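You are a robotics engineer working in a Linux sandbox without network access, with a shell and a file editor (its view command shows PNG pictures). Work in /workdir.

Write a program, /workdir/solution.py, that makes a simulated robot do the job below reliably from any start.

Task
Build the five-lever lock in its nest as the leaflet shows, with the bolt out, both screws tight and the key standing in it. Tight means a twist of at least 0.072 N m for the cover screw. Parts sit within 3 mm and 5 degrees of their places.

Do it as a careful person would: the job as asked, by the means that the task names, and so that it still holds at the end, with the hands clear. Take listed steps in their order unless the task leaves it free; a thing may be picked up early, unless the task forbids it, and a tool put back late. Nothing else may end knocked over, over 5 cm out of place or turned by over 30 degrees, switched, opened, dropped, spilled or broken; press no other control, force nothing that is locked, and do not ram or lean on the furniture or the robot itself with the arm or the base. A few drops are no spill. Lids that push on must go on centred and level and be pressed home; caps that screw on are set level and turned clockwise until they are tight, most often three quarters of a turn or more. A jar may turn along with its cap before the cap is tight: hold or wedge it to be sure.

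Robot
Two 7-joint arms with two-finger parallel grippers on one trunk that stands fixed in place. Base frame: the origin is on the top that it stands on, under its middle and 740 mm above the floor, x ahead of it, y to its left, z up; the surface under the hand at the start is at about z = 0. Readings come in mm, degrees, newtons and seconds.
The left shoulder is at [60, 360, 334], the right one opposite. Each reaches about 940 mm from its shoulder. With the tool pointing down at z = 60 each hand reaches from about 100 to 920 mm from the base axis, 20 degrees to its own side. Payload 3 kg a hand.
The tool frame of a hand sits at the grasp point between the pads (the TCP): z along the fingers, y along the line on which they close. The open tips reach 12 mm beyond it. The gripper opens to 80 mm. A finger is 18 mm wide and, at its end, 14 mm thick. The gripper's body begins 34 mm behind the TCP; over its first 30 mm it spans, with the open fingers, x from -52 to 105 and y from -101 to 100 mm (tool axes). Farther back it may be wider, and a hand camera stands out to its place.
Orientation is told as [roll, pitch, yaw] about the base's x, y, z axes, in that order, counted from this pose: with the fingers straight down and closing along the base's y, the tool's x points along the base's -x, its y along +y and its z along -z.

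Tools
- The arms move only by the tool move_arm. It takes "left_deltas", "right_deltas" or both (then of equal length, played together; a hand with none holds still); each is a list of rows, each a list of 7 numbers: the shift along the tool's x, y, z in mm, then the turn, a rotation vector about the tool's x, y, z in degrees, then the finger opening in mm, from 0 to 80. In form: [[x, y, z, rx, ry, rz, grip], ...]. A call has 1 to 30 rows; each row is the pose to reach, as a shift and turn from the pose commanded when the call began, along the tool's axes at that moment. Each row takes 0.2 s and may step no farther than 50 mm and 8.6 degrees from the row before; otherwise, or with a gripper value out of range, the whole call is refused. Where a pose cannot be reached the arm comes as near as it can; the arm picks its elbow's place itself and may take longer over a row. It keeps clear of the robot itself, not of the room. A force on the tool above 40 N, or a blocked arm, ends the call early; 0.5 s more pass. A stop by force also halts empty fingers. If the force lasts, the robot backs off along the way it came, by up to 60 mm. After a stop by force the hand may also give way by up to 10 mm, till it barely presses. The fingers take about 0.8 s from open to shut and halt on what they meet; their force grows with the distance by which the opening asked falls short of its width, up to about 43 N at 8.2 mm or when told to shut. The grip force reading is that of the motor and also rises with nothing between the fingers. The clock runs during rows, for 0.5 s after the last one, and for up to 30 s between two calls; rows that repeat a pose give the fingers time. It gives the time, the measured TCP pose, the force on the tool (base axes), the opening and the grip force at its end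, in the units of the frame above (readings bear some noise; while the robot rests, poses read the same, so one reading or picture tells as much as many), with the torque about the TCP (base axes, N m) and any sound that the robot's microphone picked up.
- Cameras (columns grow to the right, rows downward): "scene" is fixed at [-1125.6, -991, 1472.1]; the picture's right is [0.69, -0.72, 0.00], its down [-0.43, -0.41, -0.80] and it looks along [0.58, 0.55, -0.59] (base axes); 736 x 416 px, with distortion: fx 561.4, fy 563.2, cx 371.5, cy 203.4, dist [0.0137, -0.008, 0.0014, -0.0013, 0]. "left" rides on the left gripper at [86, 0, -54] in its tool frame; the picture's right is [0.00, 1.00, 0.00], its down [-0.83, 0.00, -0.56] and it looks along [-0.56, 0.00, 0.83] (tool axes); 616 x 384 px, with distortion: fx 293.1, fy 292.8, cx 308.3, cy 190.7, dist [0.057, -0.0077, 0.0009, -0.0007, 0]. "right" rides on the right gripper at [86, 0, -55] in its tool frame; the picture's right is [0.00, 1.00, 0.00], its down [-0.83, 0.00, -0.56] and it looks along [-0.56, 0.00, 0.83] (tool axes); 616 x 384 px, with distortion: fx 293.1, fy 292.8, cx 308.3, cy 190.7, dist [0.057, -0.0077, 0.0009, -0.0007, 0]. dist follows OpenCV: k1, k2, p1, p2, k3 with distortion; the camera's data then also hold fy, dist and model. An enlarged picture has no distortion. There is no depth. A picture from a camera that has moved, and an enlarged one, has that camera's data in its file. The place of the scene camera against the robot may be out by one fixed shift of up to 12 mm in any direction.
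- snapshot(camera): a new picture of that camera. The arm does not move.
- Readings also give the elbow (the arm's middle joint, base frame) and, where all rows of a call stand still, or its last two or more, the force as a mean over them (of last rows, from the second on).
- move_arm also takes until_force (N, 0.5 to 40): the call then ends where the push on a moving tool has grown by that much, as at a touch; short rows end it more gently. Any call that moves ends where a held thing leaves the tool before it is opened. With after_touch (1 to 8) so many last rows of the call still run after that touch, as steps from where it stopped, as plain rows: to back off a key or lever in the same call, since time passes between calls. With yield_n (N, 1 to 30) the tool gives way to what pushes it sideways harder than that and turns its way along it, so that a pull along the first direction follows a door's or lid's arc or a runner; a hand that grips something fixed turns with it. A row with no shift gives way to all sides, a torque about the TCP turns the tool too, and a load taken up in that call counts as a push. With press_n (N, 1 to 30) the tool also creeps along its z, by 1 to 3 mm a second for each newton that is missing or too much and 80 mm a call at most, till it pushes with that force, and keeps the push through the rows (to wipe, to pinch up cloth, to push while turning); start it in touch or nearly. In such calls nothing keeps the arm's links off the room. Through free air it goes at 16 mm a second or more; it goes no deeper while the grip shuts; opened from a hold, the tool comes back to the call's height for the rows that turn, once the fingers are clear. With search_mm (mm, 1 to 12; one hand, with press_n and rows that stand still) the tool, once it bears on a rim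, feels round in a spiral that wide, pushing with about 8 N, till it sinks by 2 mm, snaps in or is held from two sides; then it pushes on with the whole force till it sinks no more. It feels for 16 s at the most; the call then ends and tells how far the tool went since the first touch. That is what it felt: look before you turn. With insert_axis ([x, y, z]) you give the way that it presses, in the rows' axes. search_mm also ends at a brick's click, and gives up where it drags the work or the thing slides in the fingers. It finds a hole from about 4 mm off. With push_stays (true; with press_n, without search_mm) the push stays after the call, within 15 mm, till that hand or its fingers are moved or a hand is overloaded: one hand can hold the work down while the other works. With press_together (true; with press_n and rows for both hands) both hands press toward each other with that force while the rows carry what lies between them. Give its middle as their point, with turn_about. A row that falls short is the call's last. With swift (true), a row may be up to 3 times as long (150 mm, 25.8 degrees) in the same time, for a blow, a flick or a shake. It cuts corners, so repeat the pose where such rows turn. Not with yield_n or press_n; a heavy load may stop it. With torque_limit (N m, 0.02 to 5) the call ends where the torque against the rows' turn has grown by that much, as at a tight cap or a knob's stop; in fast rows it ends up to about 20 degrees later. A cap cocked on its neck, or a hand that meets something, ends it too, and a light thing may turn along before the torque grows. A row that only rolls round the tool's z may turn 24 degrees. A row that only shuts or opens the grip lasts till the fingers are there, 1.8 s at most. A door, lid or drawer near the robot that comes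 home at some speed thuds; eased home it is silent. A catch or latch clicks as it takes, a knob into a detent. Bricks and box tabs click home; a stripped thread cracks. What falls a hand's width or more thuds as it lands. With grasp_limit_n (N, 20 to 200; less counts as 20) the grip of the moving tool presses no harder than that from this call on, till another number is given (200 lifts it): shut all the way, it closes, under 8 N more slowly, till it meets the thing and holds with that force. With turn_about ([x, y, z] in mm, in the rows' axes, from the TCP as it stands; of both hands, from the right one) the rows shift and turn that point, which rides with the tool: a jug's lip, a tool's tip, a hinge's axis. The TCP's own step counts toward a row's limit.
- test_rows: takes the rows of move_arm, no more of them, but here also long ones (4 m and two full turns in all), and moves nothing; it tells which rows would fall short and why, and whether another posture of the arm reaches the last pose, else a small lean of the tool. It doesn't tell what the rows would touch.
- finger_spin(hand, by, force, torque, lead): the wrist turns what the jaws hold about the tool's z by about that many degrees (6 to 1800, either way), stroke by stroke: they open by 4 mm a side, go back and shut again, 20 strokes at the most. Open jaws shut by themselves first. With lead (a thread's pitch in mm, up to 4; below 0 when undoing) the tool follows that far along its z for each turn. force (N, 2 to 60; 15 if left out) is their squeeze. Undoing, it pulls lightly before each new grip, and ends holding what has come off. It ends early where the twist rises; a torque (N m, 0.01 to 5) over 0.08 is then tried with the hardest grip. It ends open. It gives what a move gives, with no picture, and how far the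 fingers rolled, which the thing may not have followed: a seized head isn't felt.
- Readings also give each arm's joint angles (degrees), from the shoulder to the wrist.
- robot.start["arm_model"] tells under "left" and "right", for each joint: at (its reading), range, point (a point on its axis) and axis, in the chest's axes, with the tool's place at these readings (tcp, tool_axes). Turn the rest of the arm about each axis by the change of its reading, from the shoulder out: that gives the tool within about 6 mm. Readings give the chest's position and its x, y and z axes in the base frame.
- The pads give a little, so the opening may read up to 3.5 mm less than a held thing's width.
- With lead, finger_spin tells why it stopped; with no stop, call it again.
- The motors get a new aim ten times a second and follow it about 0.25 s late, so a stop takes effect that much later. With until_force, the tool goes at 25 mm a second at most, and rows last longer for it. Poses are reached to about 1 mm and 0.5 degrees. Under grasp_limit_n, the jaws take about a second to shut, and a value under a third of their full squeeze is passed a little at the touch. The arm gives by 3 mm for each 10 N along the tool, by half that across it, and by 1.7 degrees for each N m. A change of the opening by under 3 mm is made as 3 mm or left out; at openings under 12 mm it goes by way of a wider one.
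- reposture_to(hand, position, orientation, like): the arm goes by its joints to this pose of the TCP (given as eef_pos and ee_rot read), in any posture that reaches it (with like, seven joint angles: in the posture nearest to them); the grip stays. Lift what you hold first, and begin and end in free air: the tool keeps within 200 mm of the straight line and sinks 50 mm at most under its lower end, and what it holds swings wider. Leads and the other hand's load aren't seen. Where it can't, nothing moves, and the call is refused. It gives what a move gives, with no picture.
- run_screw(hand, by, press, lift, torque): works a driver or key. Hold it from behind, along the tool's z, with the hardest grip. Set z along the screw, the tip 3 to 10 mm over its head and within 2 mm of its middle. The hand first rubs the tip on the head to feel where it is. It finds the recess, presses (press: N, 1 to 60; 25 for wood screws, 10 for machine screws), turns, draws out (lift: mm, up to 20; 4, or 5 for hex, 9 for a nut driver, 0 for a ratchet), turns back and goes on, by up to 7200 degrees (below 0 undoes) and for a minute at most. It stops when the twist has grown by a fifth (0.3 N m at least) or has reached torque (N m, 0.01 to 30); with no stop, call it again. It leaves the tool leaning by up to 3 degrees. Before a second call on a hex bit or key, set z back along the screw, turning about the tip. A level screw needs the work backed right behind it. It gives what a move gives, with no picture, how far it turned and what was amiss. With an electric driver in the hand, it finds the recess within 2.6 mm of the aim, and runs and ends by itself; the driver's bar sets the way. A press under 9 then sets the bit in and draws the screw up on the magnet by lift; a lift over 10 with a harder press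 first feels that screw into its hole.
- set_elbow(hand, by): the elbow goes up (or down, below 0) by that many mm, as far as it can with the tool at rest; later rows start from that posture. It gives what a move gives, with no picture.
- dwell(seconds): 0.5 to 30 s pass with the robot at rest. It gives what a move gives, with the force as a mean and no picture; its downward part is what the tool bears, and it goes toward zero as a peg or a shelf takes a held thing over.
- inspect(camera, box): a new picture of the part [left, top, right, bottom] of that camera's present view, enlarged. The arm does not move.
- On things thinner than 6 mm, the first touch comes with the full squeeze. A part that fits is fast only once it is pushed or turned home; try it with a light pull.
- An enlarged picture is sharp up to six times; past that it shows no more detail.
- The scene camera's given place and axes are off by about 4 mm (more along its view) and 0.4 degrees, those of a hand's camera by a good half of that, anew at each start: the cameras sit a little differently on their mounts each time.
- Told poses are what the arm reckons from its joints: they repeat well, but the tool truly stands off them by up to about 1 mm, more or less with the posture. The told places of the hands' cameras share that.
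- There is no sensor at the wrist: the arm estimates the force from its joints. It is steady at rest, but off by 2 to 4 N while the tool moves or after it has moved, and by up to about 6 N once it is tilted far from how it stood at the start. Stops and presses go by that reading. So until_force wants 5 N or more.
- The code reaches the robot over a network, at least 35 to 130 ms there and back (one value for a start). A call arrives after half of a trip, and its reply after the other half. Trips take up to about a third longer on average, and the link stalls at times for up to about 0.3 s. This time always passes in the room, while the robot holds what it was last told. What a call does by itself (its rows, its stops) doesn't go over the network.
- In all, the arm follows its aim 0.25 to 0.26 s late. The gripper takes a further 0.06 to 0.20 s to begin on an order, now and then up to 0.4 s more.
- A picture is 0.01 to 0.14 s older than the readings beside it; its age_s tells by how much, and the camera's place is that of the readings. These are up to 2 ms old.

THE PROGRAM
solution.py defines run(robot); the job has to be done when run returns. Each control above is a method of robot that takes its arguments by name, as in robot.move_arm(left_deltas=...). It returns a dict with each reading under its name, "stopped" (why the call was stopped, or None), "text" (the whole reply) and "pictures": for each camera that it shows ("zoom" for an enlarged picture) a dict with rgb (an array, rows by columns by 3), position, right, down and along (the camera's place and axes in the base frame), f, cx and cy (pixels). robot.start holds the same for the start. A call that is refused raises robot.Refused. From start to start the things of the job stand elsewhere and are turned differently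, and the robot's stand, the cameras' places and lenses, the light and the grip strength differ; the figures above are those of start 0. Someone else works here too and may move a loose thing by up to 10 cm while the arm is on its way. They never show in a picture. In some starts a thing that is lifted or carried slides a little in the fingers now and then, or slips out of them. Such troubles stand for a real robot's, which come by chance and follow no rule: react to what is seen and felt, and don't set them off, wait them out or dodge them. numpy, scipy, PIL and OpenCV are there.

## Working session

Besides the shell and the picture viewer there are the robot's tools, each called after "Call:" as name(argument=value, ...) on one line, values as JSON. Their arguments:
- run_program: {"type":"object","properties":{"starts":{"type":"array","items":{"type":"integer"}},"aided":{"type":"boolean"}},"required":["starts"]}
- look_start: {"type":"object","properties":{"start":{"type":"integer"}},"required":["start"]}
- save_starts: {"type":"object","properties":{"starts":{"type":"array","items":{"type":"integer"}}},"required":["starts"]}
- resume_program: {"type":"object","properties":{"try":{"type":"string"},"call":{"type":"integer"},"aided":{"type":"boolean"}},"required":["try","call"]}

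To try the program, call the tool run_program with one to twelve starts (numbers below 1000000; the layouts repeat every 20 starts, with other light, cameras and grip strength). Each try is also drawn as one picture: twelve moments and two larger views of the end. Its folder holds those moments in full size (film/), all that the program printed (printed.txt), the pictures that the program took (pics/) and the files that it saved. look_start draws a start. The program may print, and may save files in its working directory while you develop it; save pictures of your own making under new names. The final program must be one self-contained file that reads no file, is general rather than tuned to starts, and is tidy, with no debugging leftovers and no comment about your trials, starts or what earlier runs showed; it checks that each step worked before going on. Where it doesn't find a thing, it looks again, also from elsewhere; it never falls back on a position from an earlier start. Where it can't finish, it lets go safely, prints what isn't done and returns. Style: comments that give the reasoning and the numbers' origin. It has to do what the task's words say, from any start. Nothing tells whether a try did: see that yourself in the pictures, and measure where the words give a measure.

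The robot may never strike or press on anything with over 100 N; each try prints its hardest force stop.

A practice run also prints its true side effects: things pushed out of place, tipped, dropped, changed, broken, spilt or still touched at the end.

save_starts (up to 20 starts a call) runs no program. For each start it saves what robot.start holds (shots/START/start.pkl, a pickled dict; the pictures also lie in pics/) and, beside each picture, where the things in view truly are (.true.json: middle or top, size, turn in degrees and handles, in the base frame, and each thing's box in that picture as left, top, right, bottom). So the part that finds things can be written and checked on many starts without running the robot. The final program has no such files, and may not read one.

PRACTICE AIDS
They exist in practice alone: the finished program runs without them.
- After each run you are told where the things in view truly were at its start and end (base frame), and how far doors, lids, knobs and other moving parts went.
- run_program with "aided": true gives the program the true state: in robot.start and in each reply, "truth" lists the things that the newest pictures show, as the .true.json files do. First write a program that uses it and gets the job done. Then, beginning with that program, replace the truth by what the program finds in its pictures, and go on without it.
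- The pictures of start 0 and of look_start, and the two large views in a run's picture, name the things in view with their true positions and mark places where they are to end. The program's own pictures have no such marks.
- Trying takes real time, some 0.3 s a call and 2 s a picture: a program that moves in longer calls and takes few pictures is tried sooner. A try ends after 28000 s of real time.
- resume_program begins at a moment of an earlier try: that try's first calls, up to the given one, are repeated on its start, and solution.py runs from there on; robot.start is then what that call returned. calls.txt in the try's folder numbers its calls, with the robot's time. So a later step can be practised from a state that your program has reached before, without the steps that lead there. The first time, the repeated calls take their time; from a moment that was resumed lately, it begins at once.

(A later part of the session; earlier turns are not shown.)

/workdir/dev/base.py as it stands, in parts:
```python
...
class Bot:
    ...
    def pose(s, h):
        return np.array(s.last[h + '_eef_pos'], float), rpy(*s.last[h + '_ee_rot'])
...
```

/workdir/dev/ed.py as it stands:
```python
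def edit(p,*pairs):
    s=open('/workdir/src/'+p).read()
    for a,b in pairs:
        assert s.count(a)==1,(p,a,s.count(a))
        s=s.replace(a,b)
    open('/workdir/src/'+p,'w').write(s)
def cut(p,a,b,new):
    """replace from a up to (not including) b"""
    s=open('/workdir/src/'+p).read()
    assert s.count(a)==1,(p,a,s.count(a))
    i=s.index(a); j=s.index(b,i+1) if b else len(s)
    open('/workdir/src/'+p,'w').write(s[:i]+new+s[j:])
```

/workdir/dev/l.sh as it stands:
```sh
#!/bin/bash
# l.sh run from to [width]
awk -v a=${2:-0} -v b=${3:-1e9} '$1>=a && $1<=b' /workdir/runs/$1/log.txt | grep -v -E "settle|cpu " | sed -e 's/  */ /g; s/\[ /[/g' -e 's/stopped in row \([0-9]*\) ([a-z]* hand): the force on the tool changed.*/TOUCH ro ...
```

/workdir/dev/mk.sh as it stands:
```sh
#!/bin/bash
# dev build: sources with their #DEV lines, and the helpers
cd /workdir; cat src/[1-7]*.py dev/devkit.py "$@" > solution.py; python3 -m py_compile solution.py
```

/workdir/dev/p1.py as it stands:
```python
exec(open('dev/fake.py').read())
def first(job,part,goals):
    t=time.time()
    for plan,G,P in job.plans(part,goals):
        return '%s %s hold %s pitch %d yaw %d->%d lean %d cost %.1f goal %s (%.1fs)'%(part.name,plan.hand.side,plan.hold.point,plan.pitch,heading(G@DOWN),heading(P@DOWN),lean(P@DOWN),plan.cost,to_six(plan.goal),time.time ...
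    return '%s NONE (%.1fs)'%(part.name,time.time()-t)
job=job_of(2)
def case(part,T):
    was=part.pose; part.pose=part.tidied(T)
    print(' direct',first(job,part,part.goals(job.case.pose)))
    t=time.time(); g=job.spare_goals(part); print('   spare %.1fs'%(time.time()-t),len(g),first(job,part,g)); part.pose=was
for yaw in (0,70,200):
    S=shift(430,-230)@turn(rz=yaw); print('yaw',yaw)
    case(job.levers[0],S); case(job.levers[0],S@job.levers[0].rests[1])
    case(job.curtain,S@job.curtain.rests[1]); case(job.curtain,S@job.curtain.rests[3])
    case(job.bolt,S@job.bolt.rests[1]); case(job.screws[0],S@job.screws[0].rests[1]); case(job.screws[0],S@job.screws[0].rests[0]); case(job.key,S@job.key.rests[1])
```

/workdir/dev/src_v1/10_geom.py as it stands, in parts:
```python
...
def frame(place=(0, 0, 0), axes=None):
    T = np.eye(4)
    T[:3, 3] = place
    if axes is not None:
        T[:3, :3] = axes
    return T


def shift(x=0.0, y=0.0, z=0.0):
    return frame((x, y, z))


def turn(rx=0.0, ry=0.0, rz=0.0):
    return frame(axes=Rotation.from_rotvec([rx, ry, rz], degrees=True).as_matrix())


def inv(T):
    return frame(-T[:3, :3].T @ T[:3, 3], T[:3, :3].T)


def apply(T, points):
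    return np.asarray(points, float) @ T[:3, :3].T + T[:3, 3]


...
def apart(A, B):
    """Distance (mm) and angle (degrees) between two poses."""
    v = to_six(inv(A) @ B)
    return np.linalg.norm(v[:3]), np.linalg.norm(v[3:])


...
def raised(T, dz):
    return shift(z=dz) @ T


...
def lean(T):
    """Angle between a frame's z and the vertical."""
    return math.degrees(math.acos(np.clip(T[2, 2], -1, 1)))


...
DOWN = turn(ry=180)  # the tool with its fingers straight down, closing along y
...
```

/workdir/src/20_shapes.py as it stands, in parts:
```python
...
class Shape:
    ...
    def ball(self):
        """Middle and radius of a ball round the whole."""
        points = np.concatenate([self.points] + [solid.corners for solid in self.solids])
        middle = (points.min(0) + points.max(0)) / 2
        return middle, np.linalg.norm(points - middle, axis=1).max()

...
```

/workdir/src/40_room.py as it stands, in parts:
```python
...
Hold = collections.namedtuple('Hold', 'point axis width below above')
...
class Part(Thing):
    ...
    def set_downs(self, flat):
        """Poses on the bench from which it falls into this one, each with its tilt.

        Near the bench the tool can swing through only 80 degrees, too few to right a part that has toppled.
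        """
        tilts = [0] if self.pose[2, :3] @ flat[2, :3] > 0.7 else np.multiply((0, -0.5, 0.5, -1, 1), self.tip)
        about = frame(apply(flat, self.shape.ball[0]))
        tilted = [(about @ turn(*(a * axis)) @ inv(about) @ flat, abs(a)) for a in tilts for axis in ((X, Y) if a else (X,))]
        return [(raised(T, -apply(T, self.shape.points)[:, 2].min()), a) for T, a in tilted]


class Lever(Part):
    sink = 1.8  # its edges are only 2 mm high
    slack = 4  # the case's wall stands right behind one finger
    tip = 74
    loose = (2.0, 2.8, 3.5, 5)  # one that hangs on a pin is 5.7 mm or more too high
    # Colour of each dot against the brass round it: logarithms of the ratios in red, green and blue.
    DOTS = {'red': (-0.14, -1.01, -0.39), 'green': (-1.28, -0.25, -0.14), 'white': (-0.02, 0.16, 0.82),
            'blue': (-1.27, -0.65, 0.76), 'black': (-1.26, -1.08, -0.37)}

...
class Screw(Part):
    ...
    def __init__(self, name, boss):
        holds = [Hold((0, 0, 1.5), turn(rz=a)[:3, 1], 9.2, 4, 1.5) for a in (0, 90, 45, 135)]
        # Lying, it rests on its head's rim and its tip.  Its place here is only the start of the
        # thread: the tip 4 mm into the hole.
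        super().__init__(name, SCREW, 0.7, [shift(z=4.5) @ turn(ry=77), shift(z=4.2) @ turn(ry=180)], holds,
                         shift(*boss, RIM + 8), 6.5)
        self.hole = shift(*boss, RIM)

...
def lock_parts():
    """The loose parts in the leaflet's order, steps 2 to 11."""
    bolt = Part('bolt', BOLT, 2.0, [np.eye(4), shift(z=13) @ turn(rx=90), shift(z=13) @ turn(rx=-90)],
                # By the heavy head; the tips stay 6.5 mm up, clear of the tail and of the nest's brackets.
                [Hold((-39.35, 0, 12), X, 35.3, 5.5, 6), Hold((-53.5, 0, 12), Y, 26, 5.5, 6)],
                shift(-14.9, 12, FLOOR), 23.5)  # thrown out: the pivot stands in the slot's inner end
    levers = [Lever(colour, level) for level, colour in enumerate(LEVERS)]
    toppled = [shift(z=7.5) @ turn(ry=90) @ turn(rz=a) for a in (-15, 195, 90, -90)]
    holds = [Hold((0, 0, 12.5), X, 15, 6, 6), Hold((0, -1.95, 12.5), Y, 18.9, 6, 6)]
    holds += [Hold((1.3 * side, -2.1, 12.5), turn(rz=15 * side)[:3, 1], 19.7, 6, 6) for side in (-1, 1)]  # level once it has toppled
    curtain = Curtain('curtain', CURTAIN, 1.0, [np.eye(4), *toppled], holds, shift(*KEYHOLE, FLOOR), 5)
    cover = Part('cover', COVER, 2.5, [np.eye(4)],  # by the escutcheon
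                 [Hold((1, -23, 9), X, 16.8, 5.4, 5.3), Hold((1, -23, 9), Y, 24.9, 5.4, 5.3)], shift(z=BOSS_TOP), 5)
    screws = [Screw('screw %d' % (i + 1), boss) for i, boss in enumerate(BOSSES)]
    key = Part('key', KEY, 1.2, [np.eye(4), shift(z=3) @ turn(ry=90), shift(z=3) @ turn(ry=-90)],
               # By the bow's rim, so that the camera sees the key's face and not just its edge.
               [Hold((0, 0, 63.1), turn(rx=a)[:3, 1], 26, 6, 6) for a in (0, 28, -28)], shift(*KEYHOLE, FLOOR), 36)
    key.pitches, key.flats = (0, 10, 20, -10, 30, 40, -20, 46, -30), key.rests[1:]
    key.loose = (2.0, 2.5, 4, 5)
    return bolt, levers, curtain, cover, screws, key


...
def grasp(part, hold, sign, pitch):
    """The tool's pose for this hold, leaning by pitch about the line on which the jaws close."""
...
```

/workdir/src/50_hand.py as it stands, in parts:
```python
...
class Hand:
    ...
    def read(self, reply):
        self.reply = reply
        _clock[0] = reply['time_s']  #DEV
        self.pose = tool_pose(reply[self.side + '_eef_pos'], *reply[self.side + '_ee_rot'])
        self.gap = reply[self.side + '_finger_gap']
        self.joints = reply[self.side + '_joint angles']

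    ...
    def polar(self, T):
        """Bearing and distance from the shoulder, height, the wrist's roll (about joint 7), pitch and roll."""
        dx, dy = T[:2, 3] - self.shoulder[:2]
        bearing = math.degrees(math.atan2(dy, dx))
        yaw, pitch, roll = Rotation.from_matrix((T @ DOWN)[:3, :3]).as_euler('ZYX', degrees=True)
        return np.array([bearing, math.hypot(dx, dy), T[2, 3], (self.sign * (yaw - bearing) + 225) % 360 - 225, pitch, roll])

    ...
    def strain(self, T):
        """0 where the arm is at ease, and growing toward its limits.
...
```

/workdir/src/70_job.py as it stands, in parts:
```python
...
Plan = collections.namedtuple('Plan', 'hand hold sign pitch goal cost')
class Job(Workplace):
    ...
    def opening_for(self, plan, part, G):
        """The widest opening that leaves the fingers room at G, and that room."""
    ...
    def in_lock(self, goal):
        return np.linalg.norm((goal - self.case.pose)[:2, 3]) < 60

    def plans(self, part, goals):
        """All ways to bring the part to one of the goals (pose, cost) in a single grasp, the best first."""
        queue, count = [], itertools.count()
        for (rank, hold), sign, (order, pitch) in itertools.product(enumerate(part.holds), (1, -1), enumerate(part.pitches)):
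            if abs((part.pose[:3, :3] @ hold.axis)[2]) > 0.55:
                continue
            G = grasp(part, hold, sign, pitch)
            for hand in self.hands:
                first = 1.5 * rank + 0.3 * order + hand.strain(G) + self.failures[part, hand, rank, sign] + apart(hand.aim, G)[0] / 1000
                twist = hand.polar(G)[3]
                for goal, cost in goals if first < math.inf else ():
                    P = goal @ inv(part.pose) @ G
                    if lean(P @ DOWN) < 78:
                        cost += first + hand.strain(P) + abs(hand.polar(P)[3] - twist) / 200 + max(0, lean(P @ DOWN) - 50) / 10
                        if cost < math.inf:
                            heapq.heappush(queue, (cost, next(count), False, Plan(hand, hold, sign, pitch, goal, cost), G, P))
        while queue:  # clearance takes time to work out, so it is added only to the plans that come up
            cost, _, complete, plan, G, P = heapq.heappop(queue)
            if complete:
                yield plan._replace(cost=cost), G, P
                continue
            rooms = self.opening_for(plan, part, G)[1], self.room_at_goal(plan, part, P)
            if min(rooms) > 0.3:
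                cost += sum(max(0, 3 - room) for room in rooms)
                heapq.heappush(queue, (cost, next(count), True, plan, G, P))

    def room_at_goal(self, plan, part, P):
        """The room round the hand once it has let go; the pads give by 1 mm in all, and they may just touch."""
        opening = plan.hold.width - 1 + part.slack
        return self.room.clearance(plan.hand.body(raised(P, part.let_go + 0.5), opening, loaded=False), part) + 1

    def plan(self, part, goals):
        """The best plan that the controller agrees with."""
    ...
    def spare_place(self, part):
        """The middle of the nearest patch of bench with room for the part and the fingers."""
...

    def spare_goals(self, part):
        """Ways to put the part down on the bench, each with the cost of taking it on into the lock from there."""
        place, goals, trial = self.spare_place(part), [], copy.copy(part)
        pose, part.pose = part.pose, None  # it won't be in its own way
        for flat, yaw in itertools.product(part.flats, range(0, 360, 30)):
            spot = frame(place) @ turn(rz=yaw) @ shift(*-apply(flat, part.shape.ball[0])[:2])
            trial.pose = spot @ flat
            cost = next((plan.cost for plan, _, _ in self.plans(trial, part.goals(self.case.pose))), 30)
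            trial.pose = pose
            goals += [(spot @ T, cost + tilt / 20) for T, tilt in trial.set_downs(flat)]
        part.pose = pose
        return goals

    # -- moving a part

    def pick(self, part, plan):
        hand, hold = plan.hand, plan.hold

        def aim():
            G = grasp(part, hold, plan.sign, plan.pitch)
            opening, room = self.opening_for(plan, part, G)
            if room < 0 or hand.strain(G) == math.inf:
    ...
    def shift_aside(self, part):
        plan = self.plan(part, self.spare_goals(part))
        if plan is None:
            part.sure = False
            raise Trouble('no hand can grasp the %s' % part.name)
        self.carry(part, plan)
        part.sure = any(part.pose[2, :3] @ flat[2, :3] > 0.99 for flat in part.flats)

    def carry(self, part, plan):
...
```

```bash
cd /workdir; cat > /tmp/e.py <<'E'
exec(open('dev/ed.py').read())
cut('40_room.py',"        tilts = [0] if self.pose[2, :3]","class Lever(Part)",'''        if self.pose[2, :3] @ flat[2, :3] > 0.7:
            return [(flat, 0)]
        about = frame(self.shape.ball[0])
        tilted = [(flat @ about @ turn(*(a * hold.axis)) @ inv(about), abs(a))
                  for hold in self.holds for a in np.multiply((-0.5, 0.5, -1, 1), self.tip)]
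        return [(flat, 0)] + [(raised(T, -apply(T, self.shape.points)[:, 2].min()), a) for T, a in tilted]


''')
cut('70_job.py',"    def plans(self","    def room_at_goal(self",'''    def plans(self, part, goals):
        """All ways to bring the part to one of the goals (pose, cost) in a single grasp, the best first."""
        queue, count = [], itertools.count()
        for (rank, hold), sign, (order, pitch) in itertools.product(enumerate(part.holds), (1, -1), enumerate(part.pitches)):
            if abs((part.pose[:3, :3] @ hold.axis)[2]) > 0.55:
                continue
            G = grasp(part, hold, sign, pitch)
            for hand in self.hands:
                cost = 1.5 * rank + 0.3 * order + hand.strain(G) + apart(hand.aim, G)[0] / 1000
                cost += self.failures[part, hand, rank, sign]
                queue.append((cost, next(count), Plan(hand, hold, sign, pitch, None, None), G, None))
        heapq.heapify(queue)
        # Clearance takes time to work out, so each part of the cost is added only when a plan comes up.
        while queue and queue[0][0] < math.inf:
            cost, _, plan, G, P = heapq.heappop(queue)
            hand = plan.hand
            if plan.cost is not None:
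                yield plan, G, P
                continue
            room = self.opening_for(plan, part, G)[1] if P is None else self.room_at_goal(plan, part, P)
            cost += max(0, 3 - room)
            if room > 0.3 and P is not None:
                heapq.heappush(queue, (cost, next(count), plan._replace(cost=cost), G, P))
            elif room > 0.3:
                for goal, extra in goals:
                    P = goal @ inv(part.pose) @ G
                    leaning = lean(P @ DOWN)
                    if abs(P[2, 1]) < 0.5 and leaning < (62 if self.in_lock(goal) else 78):
                        extra += hand.strain(P) + abs(hand.polar(P)[3] - hand.polar(G)[3]) / 200 + max(0, leaning - 50) / 10
                        heapq.heappush(queue, (cost + extra, next(count), plan._replace(goal=goal), G, P))

''')
E
python3 /tmp/e.py;  python3 dev/p1.py 2>&1 | cut -c1-170
```

```text
yaw 0
 direct red lever left hold (-47, 0, 1) pitch 20 yaw 0->-88 lean 20 cost 3.8 goal [315.   14.   14.    0.    0.  -88.5] (0.6s)
   spare 8.2s 12 red lever right hold (-47, 0, 1) pitch 20 yaw 0->-30 lean 20 cost 4.6 goal [ 446.87 -256.79    0.      0.      0.    -30.  ] (0.6s)
 direct red lever NONE (0.7s)
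   spare 7.8s 108 red lever NONE (1.6s)
 direct curtain NONE (1.6s)
   spare 1.8s 204 curtain right hold (1.3, -2.1, 12.5) pitch -30 yaw -180->165 lean 48 cost 9.5 goal [ 429.26 -237.85    1.42    0.     11.13  -29.91] (2.6s)
 direct curtain NONE (0.5s)
   spare 1.5s 204 curtain right hold (0, 0, 12.5) pitch 40 yaw 0->0 lean 27 cost 3.5 goal [ 424.73 -240.      4.27   17.26   17.26   88.79] (1.3s)
 direct bolt NONE (0.4s)
   spare 1.2s 108 bolt right hold (-39.35, 0, 12) pitch -30 yaw 90->0 lean 48 cost 4.1 goal [ 401.72 -330.05    2.48    8.64   -8.64  -89.7 ] (0.4s)
 direct screw 1 NONE (1.1s)
   spare 5.2s 204 screw 1 NONE (2.9s)
 direct screw 1 NONE (0.6s)
   spare 4.5s 12 screw 1 right hold (0, 0, 1.5) pitch 40 yaw 180->120 lean 39 cost 4.4 goal [ 431.9  -243.29    4.5    40.07   69.41  -50.38] (0.3s)
 direct key right hold (0, 0, 63.1) pitch -30 yaw 180->90 lean 59 cost 5.4 goal [284.  47.  11.   0.   0. -90.] (1.1s)
   spare 21.2s 168 key right hold (0, 0, 63.1) pitch 0 yaw 0->-59 lean 0 cost 7.6 goal [ 410.98 -207.05    3.     46.72   80.93  -46.72] (1.8s)
yaw 70
 direct red lever NONE (0.7s)
   spare 8.1s 12 red lever right hold (-47, 0, 1) pitch 20 yaw 70->119 lean 20 cost 4.8 goal [ 423.79 -217.03    0.      0.      0.    120.  ] (0.7s)
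 direct red lever NONE (0.6s)
   spare 8.1s 108 red lever right hold (-47, 0, 1) pitch -30 yaw 70->120 lean 75 cost 13.7 goal [ 427.4  -247.71    7.55   38.53   66.74  -51.13] (0.8s)
 direct curtain NONE (1.0s)
   spare 1.6s 204 curtain NONE (2.0s)
 direct curtain NONE (0.2s)
   spare 1.4s 204 curtain right hold (0, 0, 12.5) pitch 30 yaw 70->120 lean 37 cost 4.9 goal [ 432.64 -244.57    4.27    7.69  -28.69 -147.6 ] (0.9s)
 direct bolt NONE (0.4s)
   spare 1.1s 108 bolt right hold (-39.35, 0, 12) pitch 40 yaw -20->120 lean 27 cost 3.5 goal [ 401.64 -332.94    4.87    7.69  -28.69 -147.6 ] (0.6s)
 direct screw 1 NONE (1.0s)
   spare 4.6s 204 screw 1 NONE (1.5s)
 direct screw 1 NONE (0.2s)
   spare 5.4s 12 screw 1 right hold (0, 0, 1.5) pitch -30 yaw 70->89 lean 30 cost 5.0 goal [ 430.   -236.2     4.5   -59.61   59.61   74.94] (0.2s)
 direct key NONE (1.3s)
   spare 19.8s 168 key right hold (0, 0, 63.1) pitch 0 yaw 42->122 lean 0 cost 9.2 goal [ 462.95 -259.02    3.   -110.4    29.58  110.4 ] (1.5s)
yaw 200
 direct red lever right hold (-47, 0, 1) pitch 20 yaw 19->91 lean 19 cost 3.2 goal [315.   14.   14.    0.    0.  -88.5] (0.6s)
   spare 8.1s 12 red lever right hold (-47, 0, 1) pitch 20 yaw 19->30 lean 19 cost 4.2 goal [ 407.03 -246.21    0.     -0.     -0.   -150.  ] (0.9s)
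 direct red lever NONE (0.9s)
   spare 8.1s 108 red lever right hold (-47, 0, 1) pitch -30 yaw -160->149 lean 75 cost 14.8 goal [ 431.6  -247.98    7.55   19.35   72.2   -25.67] (1.5s)
 direct curtain NONE (1.2s)
   spare 1.8s 204 curtain left hold (1.3, -2.1, 12.5) pitch 46 yaw -160->-138 lean 23 cost 9.4 goal [ 433.98 -239.96    2.77   28.69    7.69 -147.6 ] (2.1s)
 direct curtain NONE (0.5s)
   spare 1.5s 204 curtain left hold (0, 0, 12.5) pitch 40 yaw -160->-150 lean 27 cost 3.5 goal [ 434.57 -237.36    4.27   19.94  -11.51  -59.23] (1.1s)
 direct bolt NONE (0.5s)
   spare 1.1s 108 bolt right hold (-39.35, 0, 12) pitch 30 yaw 109->120 lean 37 cost 5.0 goal [ 401.64 -332.94    4.87    7.69  -28.69 -147.6 ] (0.8s)
 direct screw 1 NONE (1.1s)
   spare 5.0s 204 screw 1 left hold (0, 0, 1.5) pitch 50 yaw -160->180 lean 3 cost 6.7 goal [ 426.89 -240.      5.45 -161.09    0.     80.32] (1.5s)
 direct screw 1 left hold (0, 0, 1.5) pitch 45 yaw -160->-149 lean 31 cost 2.5 goal [ 334.     1.    40.4   -0.    -0.  -150. ] (0.5s)
   spare 4.6s 12 screw 1 left hold (0, 0, 1.5) pitch 45 yaw -160->180 lean 44 cost 4.2 goal [ 426.2  -240.      4.5  -112.05    0.    140.87] (0.4s)
 direct key left hold (0, 0, 63.1) pitch 40 yaw -160->-89 lean 49 cost 4.8 goal [284.  47.  11.   0.   0. -90.] (0.7s)
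   spare 21.6s 168 key right hold (0, 0, 63.1) pitch 0 yaw 19->30 lean 0 cost 7.0 goal [ 432.95 -220.97    3.    110.4    29.58 -110.4 ] (1.6s)
```

```bash
cd /workdir; cat > /tmp/e.py <<'E'
exec(open('dev/ed.py').read())
cut('70_job.py',"    def spare_goals(self","    # -- moving a part",'''    def spare_goals(self, part, flats, onward):
        """Ways to put the part down on the bench, each with the cost of taking it on from there to the onward goals."""
        place, goals, trial = self.spare_place(part), [], copy.copy(part)
        for flat, yaw in itertools.product(flats, range(0, 360, 30)):
            spot = frame(place) @ turn(rz=yaw) @ shift(*-apply(flat, part.shape.ball[0])[:2])
            pose, part.pose, trial.pose = part.pose, None, spot @ flat  # it won't be in its own way
            cost = next((plan.cost for plan, _, _ in self.plans(trial, onward)), 30)
            part.pose = pose
            goals += [(spot @ T, cost + tilt / 20) for T, tilt in part.set_downs(flat)]
        return goals

''')
edit('70_job.py',("""        plan = self.plan(part, self.spare_goals(part))
        if plan is None:
""","""        \"\"\"Put the part down in the open, the right way up if there is room to swing it, or else as it lies.\"\"\"
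        goals = self.spare_goals(part, part.flats, part.goals(self.case.pose))
        lying = max(part.rests, key=lambda rest: rest[2, :3] @ part.pose[2, :3])
        plan = self.plan(part, goals) or self.plan(part, self.spare_goals(part, [lying], goals))
        if plan is None:
"""),("for flat in part.flats)\n","for flat in part.rests)\n"))
edit('40_room.py',
("  # level once it has toppled\n","  # level once it has toppled\n    holds += [Hold((0, -2, 9.25), Z, 18.5, 6, 6)]\n"),
("""for a in (0, 90, 45, 135)]
""","""for a in (0, 90, 45, 135)]
        holds += [Hold((0, y, -3.9), Z, 16.2, 4, 1.5) for y in (-5, 5)]  # end to end, for one that lies along a wall
"""))
E
python3 /tmp/e.py; echo "ONLY=['curtain','cover','screw 1','key']" > /tmp/only.py; dev/mk.sh /tmp/only.py
```

```text
(no output)
```

Call:
run_program(starts=[22,25,27,37])

```text
start 22: the program ran to its end; ended at 335 s after 199 calls; force stops 0; side effects: none; picture: runs/041_start22/film.png
truly, at the start (base frame, mm): deadbolt middle [373.0, -437.0, 9.0], turned -35.0 degrees; red-dot lever middle [310.0, 248.0, 13.0], turned 2.0 degrees; green-dot lever middle [310.0, 418.0, 13.0], turned -3.0 degrees; white-dot lever middle [310.0, 191.0, 13.0], turned 1.0 degrees; blue-dot lever middle [310.0, 363.0, 13.0], turned -1.0 degrees; black-dot lever middle [310.0, 304.0, 13.0], turned 3.0 degrees; keyhole curtain middle [220.0, 99.0, 9.0], turned 173.0 degrees; lock cover middle [297.0, -149.0, 7.0], turned -41.0 degrees; lever key middle [266.0, -323.0, 41.0], turned -90.0 degrees; yellow screwdriver middle [483.0, -166.0, 15.0], turned -53.0 degrees; leaflet middle [581.0, 299.0, 133.0], turned -98.0 degrees; stock carton middle [650.0, -390.0, 45.0], turned -95.0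 degrees; lock case middle [303.0, 48.0, 20.0], turned -90.0 degrees
truly, at the end (base frame, mm): deadbolt middle [373.0, -437.0, 9.0], turned -35.0 degrees; red-dot lever middle [310.0, 248.0, 13.0], turned 2.0 degrees; green-dot lever middle [310.0, 418.0, 13.0], turned -3.0 degrees; white-dot lever middle [310.0, 191.0, 13.0], turned 1.0 degrees; blue-dot lever middle [310.0, 363.0, 13.0], turned -1.0 degrees; black-dot lever middle [310.0, 304.0, 13.0], turned 3.0 degrees; lock cover middle [303.0, 48.0, 37.0], turned -90.0 degrees; lever key middle [266.0, -323.0, 41.0], turned -90.0 degrees; brass padlock middle [303.0, -668.0, 9.0], turned -82.0 degrees; key packet middle [413.0, -675.0, 9.0], turned -96.0 degrees
truly, parts that move: white box inner wall turns from 90 (shut) to 0 (open) degrees: -0 at the start, -0 to -0 on the way, -0 at the end
no hand can grasp the screw 1
the screw 1 needs another grasp
no hand can grasp the screw 1
the screw 1 needs another grasp
no hand can grasp the screw 1
the screw 1 was not found
the screw 1 could not be put in
not done: bolt, red lever, green lever, white lever, blue lever, black lever, screw 1, screw 2, key

start 25: the program ran to its end; ended at 437 s after 267 calls; force stops 0; side effects: none; picture: runs/041_start25/film.png
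truly, at the start (base frame, mm): deadbolt middle [126.0, -65.0, 9.0], turned -125.0 degrees; red-dot lever middle [310.0, 198.0, 13.0], turned 2.0 degrees; green-dot lever middle [310.0, 367.0, 13.0], turned -3.0 degrees; white-dot lever middle [310.0, 141.0, 13.0], turned 1.0 degrees; blue-dot lever middle [310.0, 313.0, 13.0], turned -1.0 degrees; black-dot lever middle [310.0, 254.0, 13.0], turned 3.0 degrees; keyhole curtain middle [167.0, 40.0, 9.0], turned -86.0 degrees; lock cover middle [157.0, -224.0, 7.0], turned 116.0 degrees; lever key middle [266.0, -373.0, 41.0], turned -90.0 degrees; cover screw middle [410.0, -23.0, 4.0], turned -56.0 degrees; cover screw middle [407.0, -221.0, 4.0], turned -128.0 degrees; leaflet middle [594.0, 219.0, 133.0], turned -87.0 degrees; stock carton middle [650.0, -440.0, 45.0], turned -95.0 degrees; yellow screwdriver middle [558.0, -124.0, 15.0], turned -103.0 degrees; lock case middle [303.0, -2.0, 20.0], turned -90.0 degrees
truly, at the end (base frame, mm): deadbolt middle [126.0, -65.0, 9.0], turned -125.0 degrees; red-dot lever middle [310.0, 198.0, 13.0], turned 2.0 degrees; green-dot lever middle [310.0, 367.0, 13.0], turned -3.0 degrees; white-dot lever middle [310.0, 141.0, 13.0], turned 1.0 degrees; blue-dot lever middle [310.0, 313.0, 13.0], turned -1.0 degrees; black-dot lever middle [310.0, 254.0, 13.0], turned 3.0 degrees; lock cover middle [303.0, -2.0, 37.0], turned -90.0 degrees; lever key middle [283.0, -3.0, 49.0], turned -89.0 degrees; cover screw middle [334.0, -49.0, 28.0], turned -84.0 degrees; cover screw middle [407.0, -221.0, 4.0], turned -128.0 degrees; brass padlock middle [303.0, -718.0, 9.0], turned -82.0 degrees; key packet middle [413.0, -725.0, 9.0], turned -96.0 degrees
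the screw 1 does not look seated
the screw 1 lies another way round
the screw 1 slipped out of the fingers

start 27: the program ran to its end; ended at 535 s after 374 calls; force stops 0; side effects: none; picture: runs/041_start27/film.png
truly, at the start (base frame, mm): deadbolt middle [225.0, -330.0, 9.0], turned -83.0 degrees; red-dot lever middle [310.0, 348.0, 13.0], turned 2.0 degrees; green-dot lever middle [310.0, 517.0, 13.0], turned -3.0 degrees; white-dot lever middle [310.0, 291.0, 13.0], turned 1.0 degrees; blue-dot lever middle [310.0, 463.0, 13.0], turned -1.0 degrees; black-dot lever middle [310.0, 404.0, 13.0], turned 3.0 degrees; keyhole curtain middle [430.0, 46.0, 9.0], turned -55.0 degrees; lock cover middle [167.0, -102.0, 7.0], turned -93.0 degrees; lever key middle [266.0, -223.0, 41.0], turned -90.0 degrees; cover screw middle [291.0, -11.0, 4.0], turned -58.0 degrees; cover screw middle [406.0, -89.0, 4.0], turned 145.0 degrees; leaflet middle [604.0, 352.0, 133.0], turned -83.0 degrees; yellow screwdriver middle [514.0, 9.0, 15.0], turned -71.0 degrees; stock carton middle [650.0, -290.0, 45.0], turned -95.0 degrees; lock case middle [303.0, 148.0, 20.0], turned -90.0 degrees
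truly, at the end (base frame, mm): deadbolt middle [225.0, -330.0, 9.0], turned -83.0 degrees; red-dot lever middle [310.0, 348.0, 13.0], turned 2.0 degrees; green-dot lever middle [310.0, 517.0, 13.0], turned -3.0 degrees; white-dot lever middle [310.0, 291.0, 13.0], turned 1.0 degrees; blue-dot lever middle [310.0, 463.0, 13.0], turned -1.0 degrees; black-dot lever middle [310.0, 404.0, 13.0], turned 3.0 degrees; lock cover middle [303.0, 148.0, 37.0], turned -90.0 degrees; lever key middle [266.0, -223.0, 41.0], turned -90.0 degrees; cover screw middle [291.0, -11.0, 4.0], turned -58.0 degrees; cover screw middle [343.0, -68.0, 3.0], turned 88.0 degrees; white box inner wall middle [353.0, -716.0, 2.0], turned to -0.0 degrees (shut 90.0, open 0.0); brass padlock middle [303.0, -568.0, 9.0], turned -82.0 degrees; white box wall top middle [353.0, -745.0, 2.0], turned to -0.0 degrees (shut 90.0, open 0.0); white box front wall middle [353.0, -775.0, 2.0], turned to -0.0 degrees (shut 90.0, open 0.0); white box right front ear middle [240.0, -776.0, 2.0], turned to -0.0 degrees (shut 90.0, open 0.0); key packet middle [413.0, -575.0, 9.0], turned -96.0 degrees
truly, parts that move: white box inner wall turns from 90 (shut) to 0 (open) degrees: -0 at the start, -0 to -0 on the way, -0 at the end; white box left front ear turns from 90 (shut) to 0 (open) degrees: -0 at the start, -0 to -0 on the way, -0 at the end; white box wall top turns from 90 (shut) to 0 (open) degrees: -0 at the start, -0 to -0 on the way, -0 at the end; white box front wall turns from 90 (shut) to 0 (open) degrees: -0 at the start, -0 to -0 on the way, -0 at the end; white box right front ear turns from 90 (shut) to 0 (open) degrees: -0 at the start, -0 to -0 on the way, -0 at the end
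the screw 1 is not where it was
the screw 2 lies another way round
the screw 2 is not where it was
the screw 1 is not where it was
the screw 1 lies another way round
the fingers met something above the screw 1
the screw 1 lies another way round
the fingers met something above the screw 1
the fingers met something above the screw 1
the screw 1 lies another way round
the fingers met something above the screw 1
the screw 1 was not found
the screw 1 could not be put in
not done: bolt, red lever, green lever, white lever, blue lever, black lever, screw 1, screw 2, key

start 37: the program crashed; ended at 317 s after 207 calls; force stops 0; side effects: none; picture: runs/041_start37/film.png
truly, at the start (base frame, mm): deadbolt middle [98.0, -94.0, 9.0], turned 158.0 degrees; red-dot lever middle [310.0, 148.0, 13.0], turned 2.0 degrees; green-dot lever middle [310.0, 317.0, 13.0], turned -3.0 degrees; white-dot lever middle [310.0, 91.0, 13.0], turned 1.0 degrees; blue-dot lever middle [310.0, 263.0, 13.0], turned -1.0 degrees; black-dot lever middle [310.0, 204.0, 13.0], turned 3.0 degrees; keyhole curtain middle [404.0, -71.0, 9.0], turned -91.0 degrees; lock cover middle [339.0, -337.0, 7.0], turned -78.0 degrees; lever key middle [266.0, -423.0, 41.0], turned -90.0 degrees; leaflet middle [594.0, 120.0, 133.0], turned -98.0 degrees; stock carton middle [650.0, -490.0, 45.0], turned -95.0 degrees; yellow screwdriver middle [461.0, -238.0, 15.0], turned -97.0 degrees
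truly, at the end (base frame, mm): deadbolt middle [98.0, -94.0, 9.0], turned 158.0 degrees; red-dot lever middle [310.0, 148.0, 13.0], turned 2.0 degrees; green-dot lever middle [310.0, 317.0, 13.0], turned -3.0 degrees; white-dot lever middle [310.0, 91.0, 13.0], turned 1.0 degrees; blue-dot lever middle [310.0, 263.0, 13.0], turned -1.0 degrees; black-dot lever middle [310.0, 204.0, 13.0], turned 3.0 degrees; lock cover middle [303.0, -52.0, 37.0], turned -90.0 degrees; lever key middle [283.0, -53.0, 49.0], turned -90.0 degrees; cover screw middle [334.0, -99.0, 28.0], turned -59.0 degrees; leaflet middle [594.0, 120.0, 133.0], turned -98.0 degrees; lock case middle [303.0, -52.0, 20.0], turned -90.0 degrees; yellow screwdriver middle [461.0, -238.0, 15.0], turned -97.0 degrees; brass padlock middle [303.0, -768.0, 9.0], turned -82.0 degrees; key packet middle [413.0, -775.0, 9.0], turned -96.0 degrees
the curtain slipped out of the fingers
Traceback (most recent call last):
  File "solution.py", line 1806, in run
    job.park(hand)
    ~~~~~~~~^^^^^^
  File "solution.py", line 1156, in park
    self.travel(hand, home, 80)
    ~~~~~~~~~~~^^^^^^^^^^^^^^^^
  File "solution.py", line 1149, in travel
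    raise Trouble('the %s arm was stopped on its way' % hand.side)
<run_path>.Trouble: the left arm was stopped on its way
```

```bash
cd /workdir; dev/l.sh 041_start22 0 25 150 | grep -E "screw|spots|calib"; dev/l.sh 041_start22 95 260 170 | cut -c1-170 | head -70
```

```text
 8.2 calibrate left [-0.81 -0.34 -1.97 0.08 0.05 -0.04] q 1.00
 10.3 calibrate right [1.28 -1.09 -4.39 -0.08 0.05 0.06] q 1.00
 10.3 survey screwdriver [544.99 -247.98 6.48 -92.59 45.93 97.84] merit 1.05 q 0.54
 10.3 spots 0.26(377,-333) 0.24(273,-405)
 10.3 004_screw_1 q 0.56 [378.41 -334.03 4.44 65.7 55.62 -82.54] score 0.37
 10.3 spots 0.24(273,-405)
 10.3 005_screw_2 q 0.69 [273.68 -403.14 4.5 62.63 57.67 -78.74] score 0.45
 95.1 017_cover q 0.95 [296.48 -148.48 0.03 -0.04 -0.08 -41.43] score 0.54
 96.5 018_cover_stereo q 0.94 [296.53 -148.46 0.15 0.01 -0.14 -41.44] flat
 103.0 grip short 0.2 off [-0.48 0.29 -0.28] left [281.3 -167.6 17.3] miss [-0.13 -0.58 0.29] F [-0.3, -0.4, -0.1] gap 16.8 31.8 q [50 39 18 115 -35 37 -37] ['head pan, t
 107.6 019_case q 0.61 [302.73 48.4 -0.06 0.05 -0.08 -89.92] change [-0.25 0.08 -0.29 0. -0.11 -0.01]
 109.4 020_cover_held q 0.87 [302.23 48.65 38.97 0.07 0.05 -89.92] change [-0.5 0. -0.11 0.05 -0.09 -0.05] slid q 0.87 [-0.52 -0.01 -0.12 0.03 -0.04 -0.06]
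 115.8 seat lowered off [0.26 -0.1 0.25] None
 118.6 021_case q 0.93 [303.02 48.44 0.17 -0.06 -0.06 -89.96] change [-0.04 0.3 0.23 -0.08 -0.05 -0.04]
 118.6 022_cover q 0.85 [303.07 48.73 30.23 0.04 -0.36 -89.84] score 0.61
 118.6 placed cover off [-0.24 0.05 0.06 0.25 -0.13 0.12]
 118.6 >> the cover is in
 118.6 ===== screw 1 t 118.6
 118.6 >> no hand can grasp the screw 1
 136.9 elbow left [31. -4. 24. 162. -22. 17. -104.] [31. -4. 24. 162. -22. 17. -104.] [86.8, 305.0, 655.2]
 147.5 spots 0.17(378,-333)
 147.5 024_screw_1 q 0.59 [380.14 -332.95 4.14 71.26 69.69 -72.51] score 0.33
 147.5 spots 0.26(378,-334)
 153.0 026_screw_1_stereo q 0.51 [380.13 -332.97 5.19 71.7 67.62 -71.47] TILTED (flat 0.43)
 153.0 plan screw 1 right hold (0, 0, 1.5) pitch 40 yaw -93 -> -30 lean 27 cost 5.6 room 2.4 2.6 [373.29 -331.9 4.5 20.13 75.12 -25.31]
 165.0 027_screw_1 q 0.54 [379.68 -335.89 4.63 75.88 65.08 -75.55] score 0.27
 165.0 >> the screw 1 needs another grasp
 168.6 >> no hand can grasp the screw 1
 188.3 spots 0.17(378,-333)
 188.3 029_screw_1 q 0.59 [379.92 -332.72 3.57 72.75 67.52 -72.28] score 0.34
 188.3 spots 0.27(378,-334)
 188.3 031_screw_1 q 0.60 [381.39 -430.29 10.5 -49.6 95.63 38.84] score 0.47
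 188.3 032_screw_1 q 0.52 [408.68 -447.49 34.59 30.37 95.75 -26.3 ] score 0.37
 196.8 033_screw_1_stereo q 0.28 [381.13 -436.15 -4.84 -50.23 95.56 39.33] TILTED (flat 0.15)
 196.8 034_screw_1_stereo q 0.53 [379.97 -332.84 6.7 72.17 69.11 -72.83] TILTED (flat 0.47)
 196.8 plan screw 1 right hold (0, 0, 1.5) pitch 40 yaw -94 -> -30 lean 26 cost 5.8 room 3.9 2.6 [373.29 -331.9 4.5 20.13 75.12 -25.31]
 209.9 035_screw_1 q 0.58 [379.78 -334.46 5.86 76.81 65.78 -75.01] score 0.24
 209.9 >> the screw 1 needs another grasp
 213.4 >> no hand can grasp the screw 1
 233.9 spots 0.19(378,-333)
 233.9 037_screw_1 q 0.58 [380.31 -333.27 3.11 72.61 67.64 -71.62] score 0.36
 233.9 spots 0.28(378,-333)
 239.3 039_screw_1_stereo q 0.50 [380.24 -333.26 -1.74 70.73 68.66 -73.71] TILTED (flat 0.44)
 242.0 spots 0.27(378,-334) 0.12(380,-430) 0.12(267,-414)
 242.0 041_screw_1 q 0.55 [380.12 -332.9 3.61 78.67 65.5 -71.31] score 0.34
 242.0 042_screw_1 q 0.46 [383.46 -427.11 26.07 -43.63 93.23 37.32] score 0.56
 242.0 043_screw_1 q 0.41 [410.67 -454.21 34.59 -32.9 44.46 67.15] score 0.34
 250.1 044_screw_1_stereo q 0.46 [379.5 -332.21 -7.26 76.97 67.62 -73.33] TILTED (flat 0.40)
 250.1 045_screw_1_stereo q 0.41 [381.48 -434.2 -1.4 -45.89 95.05 38.52] TILTED (flat 0.25)
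 250.1 046_screw_1_stereo q 0.26 [410.95 -456.9 26.96 -32.93 45.05 67.34] TILTED (flat 0.20)
 255.0 spots 
 255.0 048_screw_1 q 0.45 [271.76 -346.6 16.46 10.27 -7.12 -107.66] score 0.38
 259.5 049_screw_1_stereo q 0.05 [275.05 -348.22 -5.36 76.15 47.36 -95.73] flat
```

```bash
cd /workdir; dev/l.sh 041_start27 0 25 150 | grep -E "screw|spots|calib"; dev/l.sh 041_start27 85 400 150 | cut -c1-150 | head -90
```

```text
 8.8 calibrate left [1.52 -0.18 -1.21 -0.02 0.1 0.01] q 1.00
 11.1 calibrate right [-3.17 -1.26 1.94 -0.01 -0.07 0.07] q 0.99
 11.1 survey screwdriver [546.8 -87.8 6.96 -80.53 56.93 85.26] merit 1.06 q 0.60
 11.1 spots 0.29(288,-5) 0.32(420,-596) 0.32(305,-560) 0.29(422,-579) 0.29(411,-91) 0.28(309,-581) 0.26(406,-571) 0.25(423,-561)
 11.1 004_screw_1 q 0.36 [410.14 -587.23 4.47 -94.84 27.45 119.3 ] score 0.29
 11.1 spots 0.29(288,-5) 0.32(305,-560) 0.29(422,-580) 0.29(411,-91) 0.28(309,-581) 0.28(423,-562) 0.27(407,-571)
 11.1 005_screw_2 q 0.45 [306.49 -560.3 4.51 106.76 9.87 -134.16] score 0.32
 88.4 ! left [280.9 147.5 48.6] miss [-0.07 -0.28 1.48] F [-0.4, -0.3, 0.7] gap 16.9 20.7 q [16 10 24 160 19 28 21] ["TOUCH row 6
 88.4 seat lowered off [-0.07 -0.28 0.24] TOUCH row 6
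 91.3 018_case q 0.95 [302.41 148.61 0. 0.02 -0.08 -90.1 ] change [0.2 -0.14 0.08 -0.02 -0.04 0.01]
 91.3 019_cover q 0.96 [302.09 148.32 30.69 -0.64 -0.03 -90.44] score 0.49
 91.3 placed cover off [0.31 -0.29 0.69 -0.45 -0.39 -0.34]
 91.3 >> the cover is in
 91.3 ===== screw 1 t 91.3
 91.3 plan screw 1 right hold (0, 0, 1.5) pitch 50 yaw 148 -> 180 lean 27 cost 3.1 room 2.3 2.3 
 94.2 elbow left [15. 1. 24. 161. 21. 36. 20.] [15. 1. 24. 161. 21. 36. 20.] [130.9, 304.9, 647.8]
 98.3 test right  row 10, 11, 12, 13, 14 (row 10: joint 5 at its end; short by 15.0 mm and 8.0 degrees)
 98.3 plan screw 1 right hold (0, 0, 1.5) pitch 50 yaw 148 -> 150 lean 27 cost 3.2 room 2.3 2.3 
 98.3 test right  row 10, 11, 12, 13, 14 (row 10: joint 5 at its end; short by 15.0 mm and 8.0 degrees)
 98.3 plan screw 1 right hold (0, 0, 1.5) pitch 50 yaw 148 -> 120 lean 27 cost 3.4 room 2.3 2.3 
 98.3 test right  row 10, 11, 12, 13, 14 (row 10: joint 5 at its end; short by 15.0 mm and 8.0 degrees)
 98.3 plan screw 1 right hold (0, 0, 1.5) pitch 50 yaw 148 -> -150 lean 27 cost 3.4 room 2.3 1.8 
 98.3 test right  row 10, 11, 12, 13, 14, 15 (row 10: joint 5 at its end; short by 15.0 mm and 8.0 degrees)
 98.3 plan screw 1 right hold (0, 0, 1.5) pitch 50 yaw 148 -> 90 lean 27 cost 3.5 room 2.3 2.3 
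 98.3 test right  row 10, 11, 12, 13, 14 (row 10: joint 5 at its end; short by 15.0 mm and 8.0 degrees)
 98.3 plan screw 1 right hold (0, 0, 1.5) pitch 45 yaw 148 -> 150 lean 32 cost 4.1 room 2.3 1.7 
 98.3 test right  row 13 (row 13: joint 5 at its end; short by 17.0 mm and 0.0 degrees)
 98.3 plan screw 1 right hold (0, 0, 1.5) pitch 50 yaw 148 -> -120 lean 27 cost 4.1 room 2.3 1.8 
 98.3 test right  row 10, 11, 12, 13, 14, 15 (row 10: joint 5 at its end; short by 15.0 mm and 8.0 degrees)
 98.3 plan screw 1 right hold (0, 0, 1.5) pitch 50 yaw 148 -> 60 lean 27 cost 4.1 room 2.3 1.8 
 98.3 test right  row 10, 11, 12, 13, 14 (row 10: joint 5 at its end; short by 15.0 mm and 8.0 degrees)
 98.3 plan screw 1 right hold (0, 0, 1.5) pitch 45 yaw 148 -> 180 lean 32 cost 4.2 room 2.3 1.4 
 98.3 test right  row 13 (row 13: joint 5 at its end; short by 17.0 mm and 0.0 degrees)
 98.3 plan screw 1 right hold (0, 0, 1.5) pitch 45 yaw 148 -> 120 lean 32 cost 4.3 room 2.3 1.7 
 98.3 test right  row 13 (row 13: joint 5 at its end; short by 17.0 mm and 0.0 degrees)
 98.3 plan screw 1 right hold (0, 0, 1.5) pitch 50 yaw 148 -> 30 lean 27 cost 4.3 room 2.3 1.8 
 98.3 test right  row 10, 11, 12, 13, 14 (row 10: joint 5 at its end; short by 15.0 mm and 8.0 degrees)
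 98.3 plan screw 1 right hold (0, 0, 1.5) pitch 50 yaw 148 -> 0 lean 27 cost 4.4 room 2.3 1.8 
 98.3 test right  row 10, 11, 12, 13, 14, 15 (row 10: joint 5 at its end; short by 15.0 mm and 8.0 degrees)
 98.3 plan screw 1 right hold (0, 0, 1.5) pitch 45 yaw 148 -> 90 lean 32 cost 4.7 room 2.3 1.4 
 98.3 test right  row 13 (row 13: joint 5 at its end; short by 17.0 mm and 0.0 degrees)
 98.3 plan screw 1 right hold (0, 0, 1.5) pitch 45 yaw 148 -> -150 lean 32 cost 4.8 room 2.3 0.7 
 98.3 test right  row 13 (row 13: joint 5 at its end; short by 17.0 mm and 0.0 degrees)
 98.3 plan screw 1 right hold (0, 0, 1.5) pitch -30 yaw -32 -> 30 lean 47 cost 4.8 room 2.3 0.3 
 110.2 elbow right [-128. -58. 114. 146. 129. 40. -83.] [-162. -28. 140. 139. 140. 14. -120.] [273.1, -347.0, 581.9]
 110.2 020_screw_1 q 0.45 [422.24 -580.3 3.55 -108.03 8.03 135.21] score 0.28
 110.2 >> the screw 1 is not where it was
 118.7 elbow right [-137. -25. 108. 124. 12. 70. -38.] [-150. -16. 123. 124. 1. 69. -30.] [206.1, -355.8, 626.0]
 118.7 spots 0.23(421,-555) 0.22(404,-575) 0.21(419,-584)
 118.7 022_screw_1 q 0.45 [426.17 -553.1 32.05 -58.63 64.91 69.37] score 0.30
 118.7 023_screw_1 q 0.47 [406.4 -569.69 27.42 -59.77 66.42 67.17] score 0.29
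 118.7 024_screw_1 q 0.43 [402.91 -541.82 9.95 -54.3 62.87 67.7 ] score 0.34
 118.7 025_screw_1 q 0.53 [437.06 -546.88 29.57 2.24 84.75 -7.32] score 0.36
 118.7 spots 0.31(405,-571) 0.31(418,-584) 0.30(420,-559) 0.30(303,-580) 0.21(299,-550) 0.18(432,-692) 0.17(420,-601)
 118.7 027_screw_1 q 0.42 [416.36 -587.23 8.55 -165.91 -68.46 1.1 ] score 0.30
 118.7 028_screw_1 q 0.61 [309.78 -559.43 9.4 -66.48 60.81 78.9 ] score 0.47
 118.7 029_screw_1 q 0.42 [426.33 -607.2 32.65 1.6 82.15 -2.22] score 0.32
 133.7 030_screw_1_stereo q 0.59 [309.21 -559.37 7.6 -69.15 63.59 77.94] TILTED (flat 0.53)
 135.5 elbow right [-134. -11. 115. 130. 1. 69. -22.] [-134. -11. 115. 130. 1. 69. -22.] [180.0, -344.0, 636.9]
 138.8 elbow right [-142. 18. 114. 144. -28. 71. -8.] [-147. 15. 120. 144. -25. 70. -10.] [62.8, -443.0, 650.0]
 138.8 spots 
 138.8 spots 0.31(409,-569) 0.29(426,-560) 0.29(422,-594) 0.26(307,-579) 0.23(284,-569) 0.16(405,-545)
 138.8 033_screw_2 q 0.48 [405.19 -567.42 9.74 -157.83 -86.37 -1.71] score 0.38
 138.8 034_screw_2 q 0.40 [411.99 -559.08 30.13 177.75 27.71 -1.78] score 0.30
 138.8 035_screw_2 q 0.56 [394.86 -605.65 9.05 -139.65 14.65 105.12] score 0.37
 138.8 036_screw_2 q 0.44 [428.16 -547.69 33.77 -59.44 66.36 74.44] score 0.30
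 138.8 037_screw_2 q 0.54 [308.78 -572.62 32.22 59.33 72.07 -66.24] score 0.40
 150.5 038_screw_2_stereo q 0.34 [398.87 -607.96 -4.64 -142.33 10.27 105.08] TILTED (flat 0.19)
 150.5 039_screw_2_stereo q 0.53 [308.56 -573.69 5.84 52.75 63.54 -66.35] flat
 150.5 plan screw 2 right hold (0, 0, 1.5) pitch 50 yaw -79 -> -60 lean 50 cost 2.6 room 3.4 2.4 [311.9 -333.29 4.5 40.07 69.41 -50.38]
 159.3 elbow right [-140. 24. 121. 149. -27. 72. 2.] [-162. 15. 143. 149. -17. 68. -7.] [56.8, -413.0, 656.0]
 164.1 elbow right [-164. -78. 106. 122. 67. 116. -26.] [-164. -78. 105. 122. 67. 116. -26.] [383.0, -348.9, 378.0]
 164.1 040_screw_2 q 0.55 [307.47 -556.14 5.9 -56.4 61.42 71.16] score 0.37
 164.1 >> the screw 2 lies another way round
 173.7 elbow right [-115. -76. 82. 141. 50. 90. -76.] [-103. -30. 75. 145. 16. 66. -45.] [168.1, -242.9, 619.0]
 173.7 spots 
 173.7 spots 0.31(410,-571) 0.29(422,-591) 0.28(427,-561) 0.26(308,-580) 0.24(284,-568) 0.17(406,-545) 0.16(303,-549)
 173.7 043_screw_2 q 0.46 [405.24 -567.15 9.99 -174.94 -40.74 -2.58] score 0.38
 173.7 044_screw_2 q 0.49 [409.11 -584.99 32.97 12.09 97.67 -10.56] score 0.28
 173.7 045_screw_2 q 0.48 [386.92 -600.58 32.9 69.03 61.88 -82.07] score 0.37
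 173.7 046_screw_2 q 0.50 [389.51 -601.47 29.72 -134.99 20.05 103.04] score 0.36
 173.7 047_screw_2 q 0.49 [428.31 -547.36 33.04 -60.21 66.56 73.36] score 0.31
 185.8 048_screw_2_stereo q 0.28 [381.22 -597.6 56.86 -103.81 14.72 130.48] flat
 185.8 049_screw_2_stereo q 0.35 [432.76 -546.94 23.63 -57.74 60.78 72.56] flat
 185.8 050_screw_2_stereo q 0.32 [399.53 -583.04 57.95 14.6 104.11 -11.75] TILTED (flat 0.23)
 185.8 051_screw_2_stereo q 0.44 [387.36 -600.7 31.7 64.72 56.28 -81.34] flat
 190.2 elbow right [-89. -36. 70. 149. 23. 70. -42.] [-63. -18. 44. 150. 3. 66. -25.] [93.1, -298.1, 652.9]
 194.3 elbow right [-48. -6. 60. 133. 10. 75. 6.] [-48. -6. 60. 133. 10. 75. 6.] [120.0, -320.2, 653.0]
 194.3 spots 
 194.3 053_screw_2 q 0.43 [280.78 -147.25 9.72 -4.05 98.42 4.48] score 0.34
 194.3 054_screw_2 q 0.40 [280.64 -248.2 15.72 -5.1 -7.94 -76.25] score 0.37
 200.9 055_screw_2_stereo q 0.32 [278.61 -145.23 3.83 -3.36 97.97 4.69] TILTED (flat 0.26)
 200.9 056_screw_2_stereo q 0.45 [290.91 -248.9 43.95 -7.56 -8.07 -76.39] TILTED (flat 0.30)
 203.4 elbow right [-43. 1. 64. 129. 8. 74. 17.] [-43. 1. 64. 129. 8. 74. 17.] [141.2, -334.0, 649.0]
 208.2 elbow right [-1. -55. 47. 165. 27. 87. -30.] [37. -40. 8. 166. 4. 79. -5.] [-60.9, -435.1, 627.9]
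 208.2 spots 
 208.2 058_screw_2 q 0.47 [243.27 -241.59 31.65 -136.51 6.7 110.1 ] score 0.38
```

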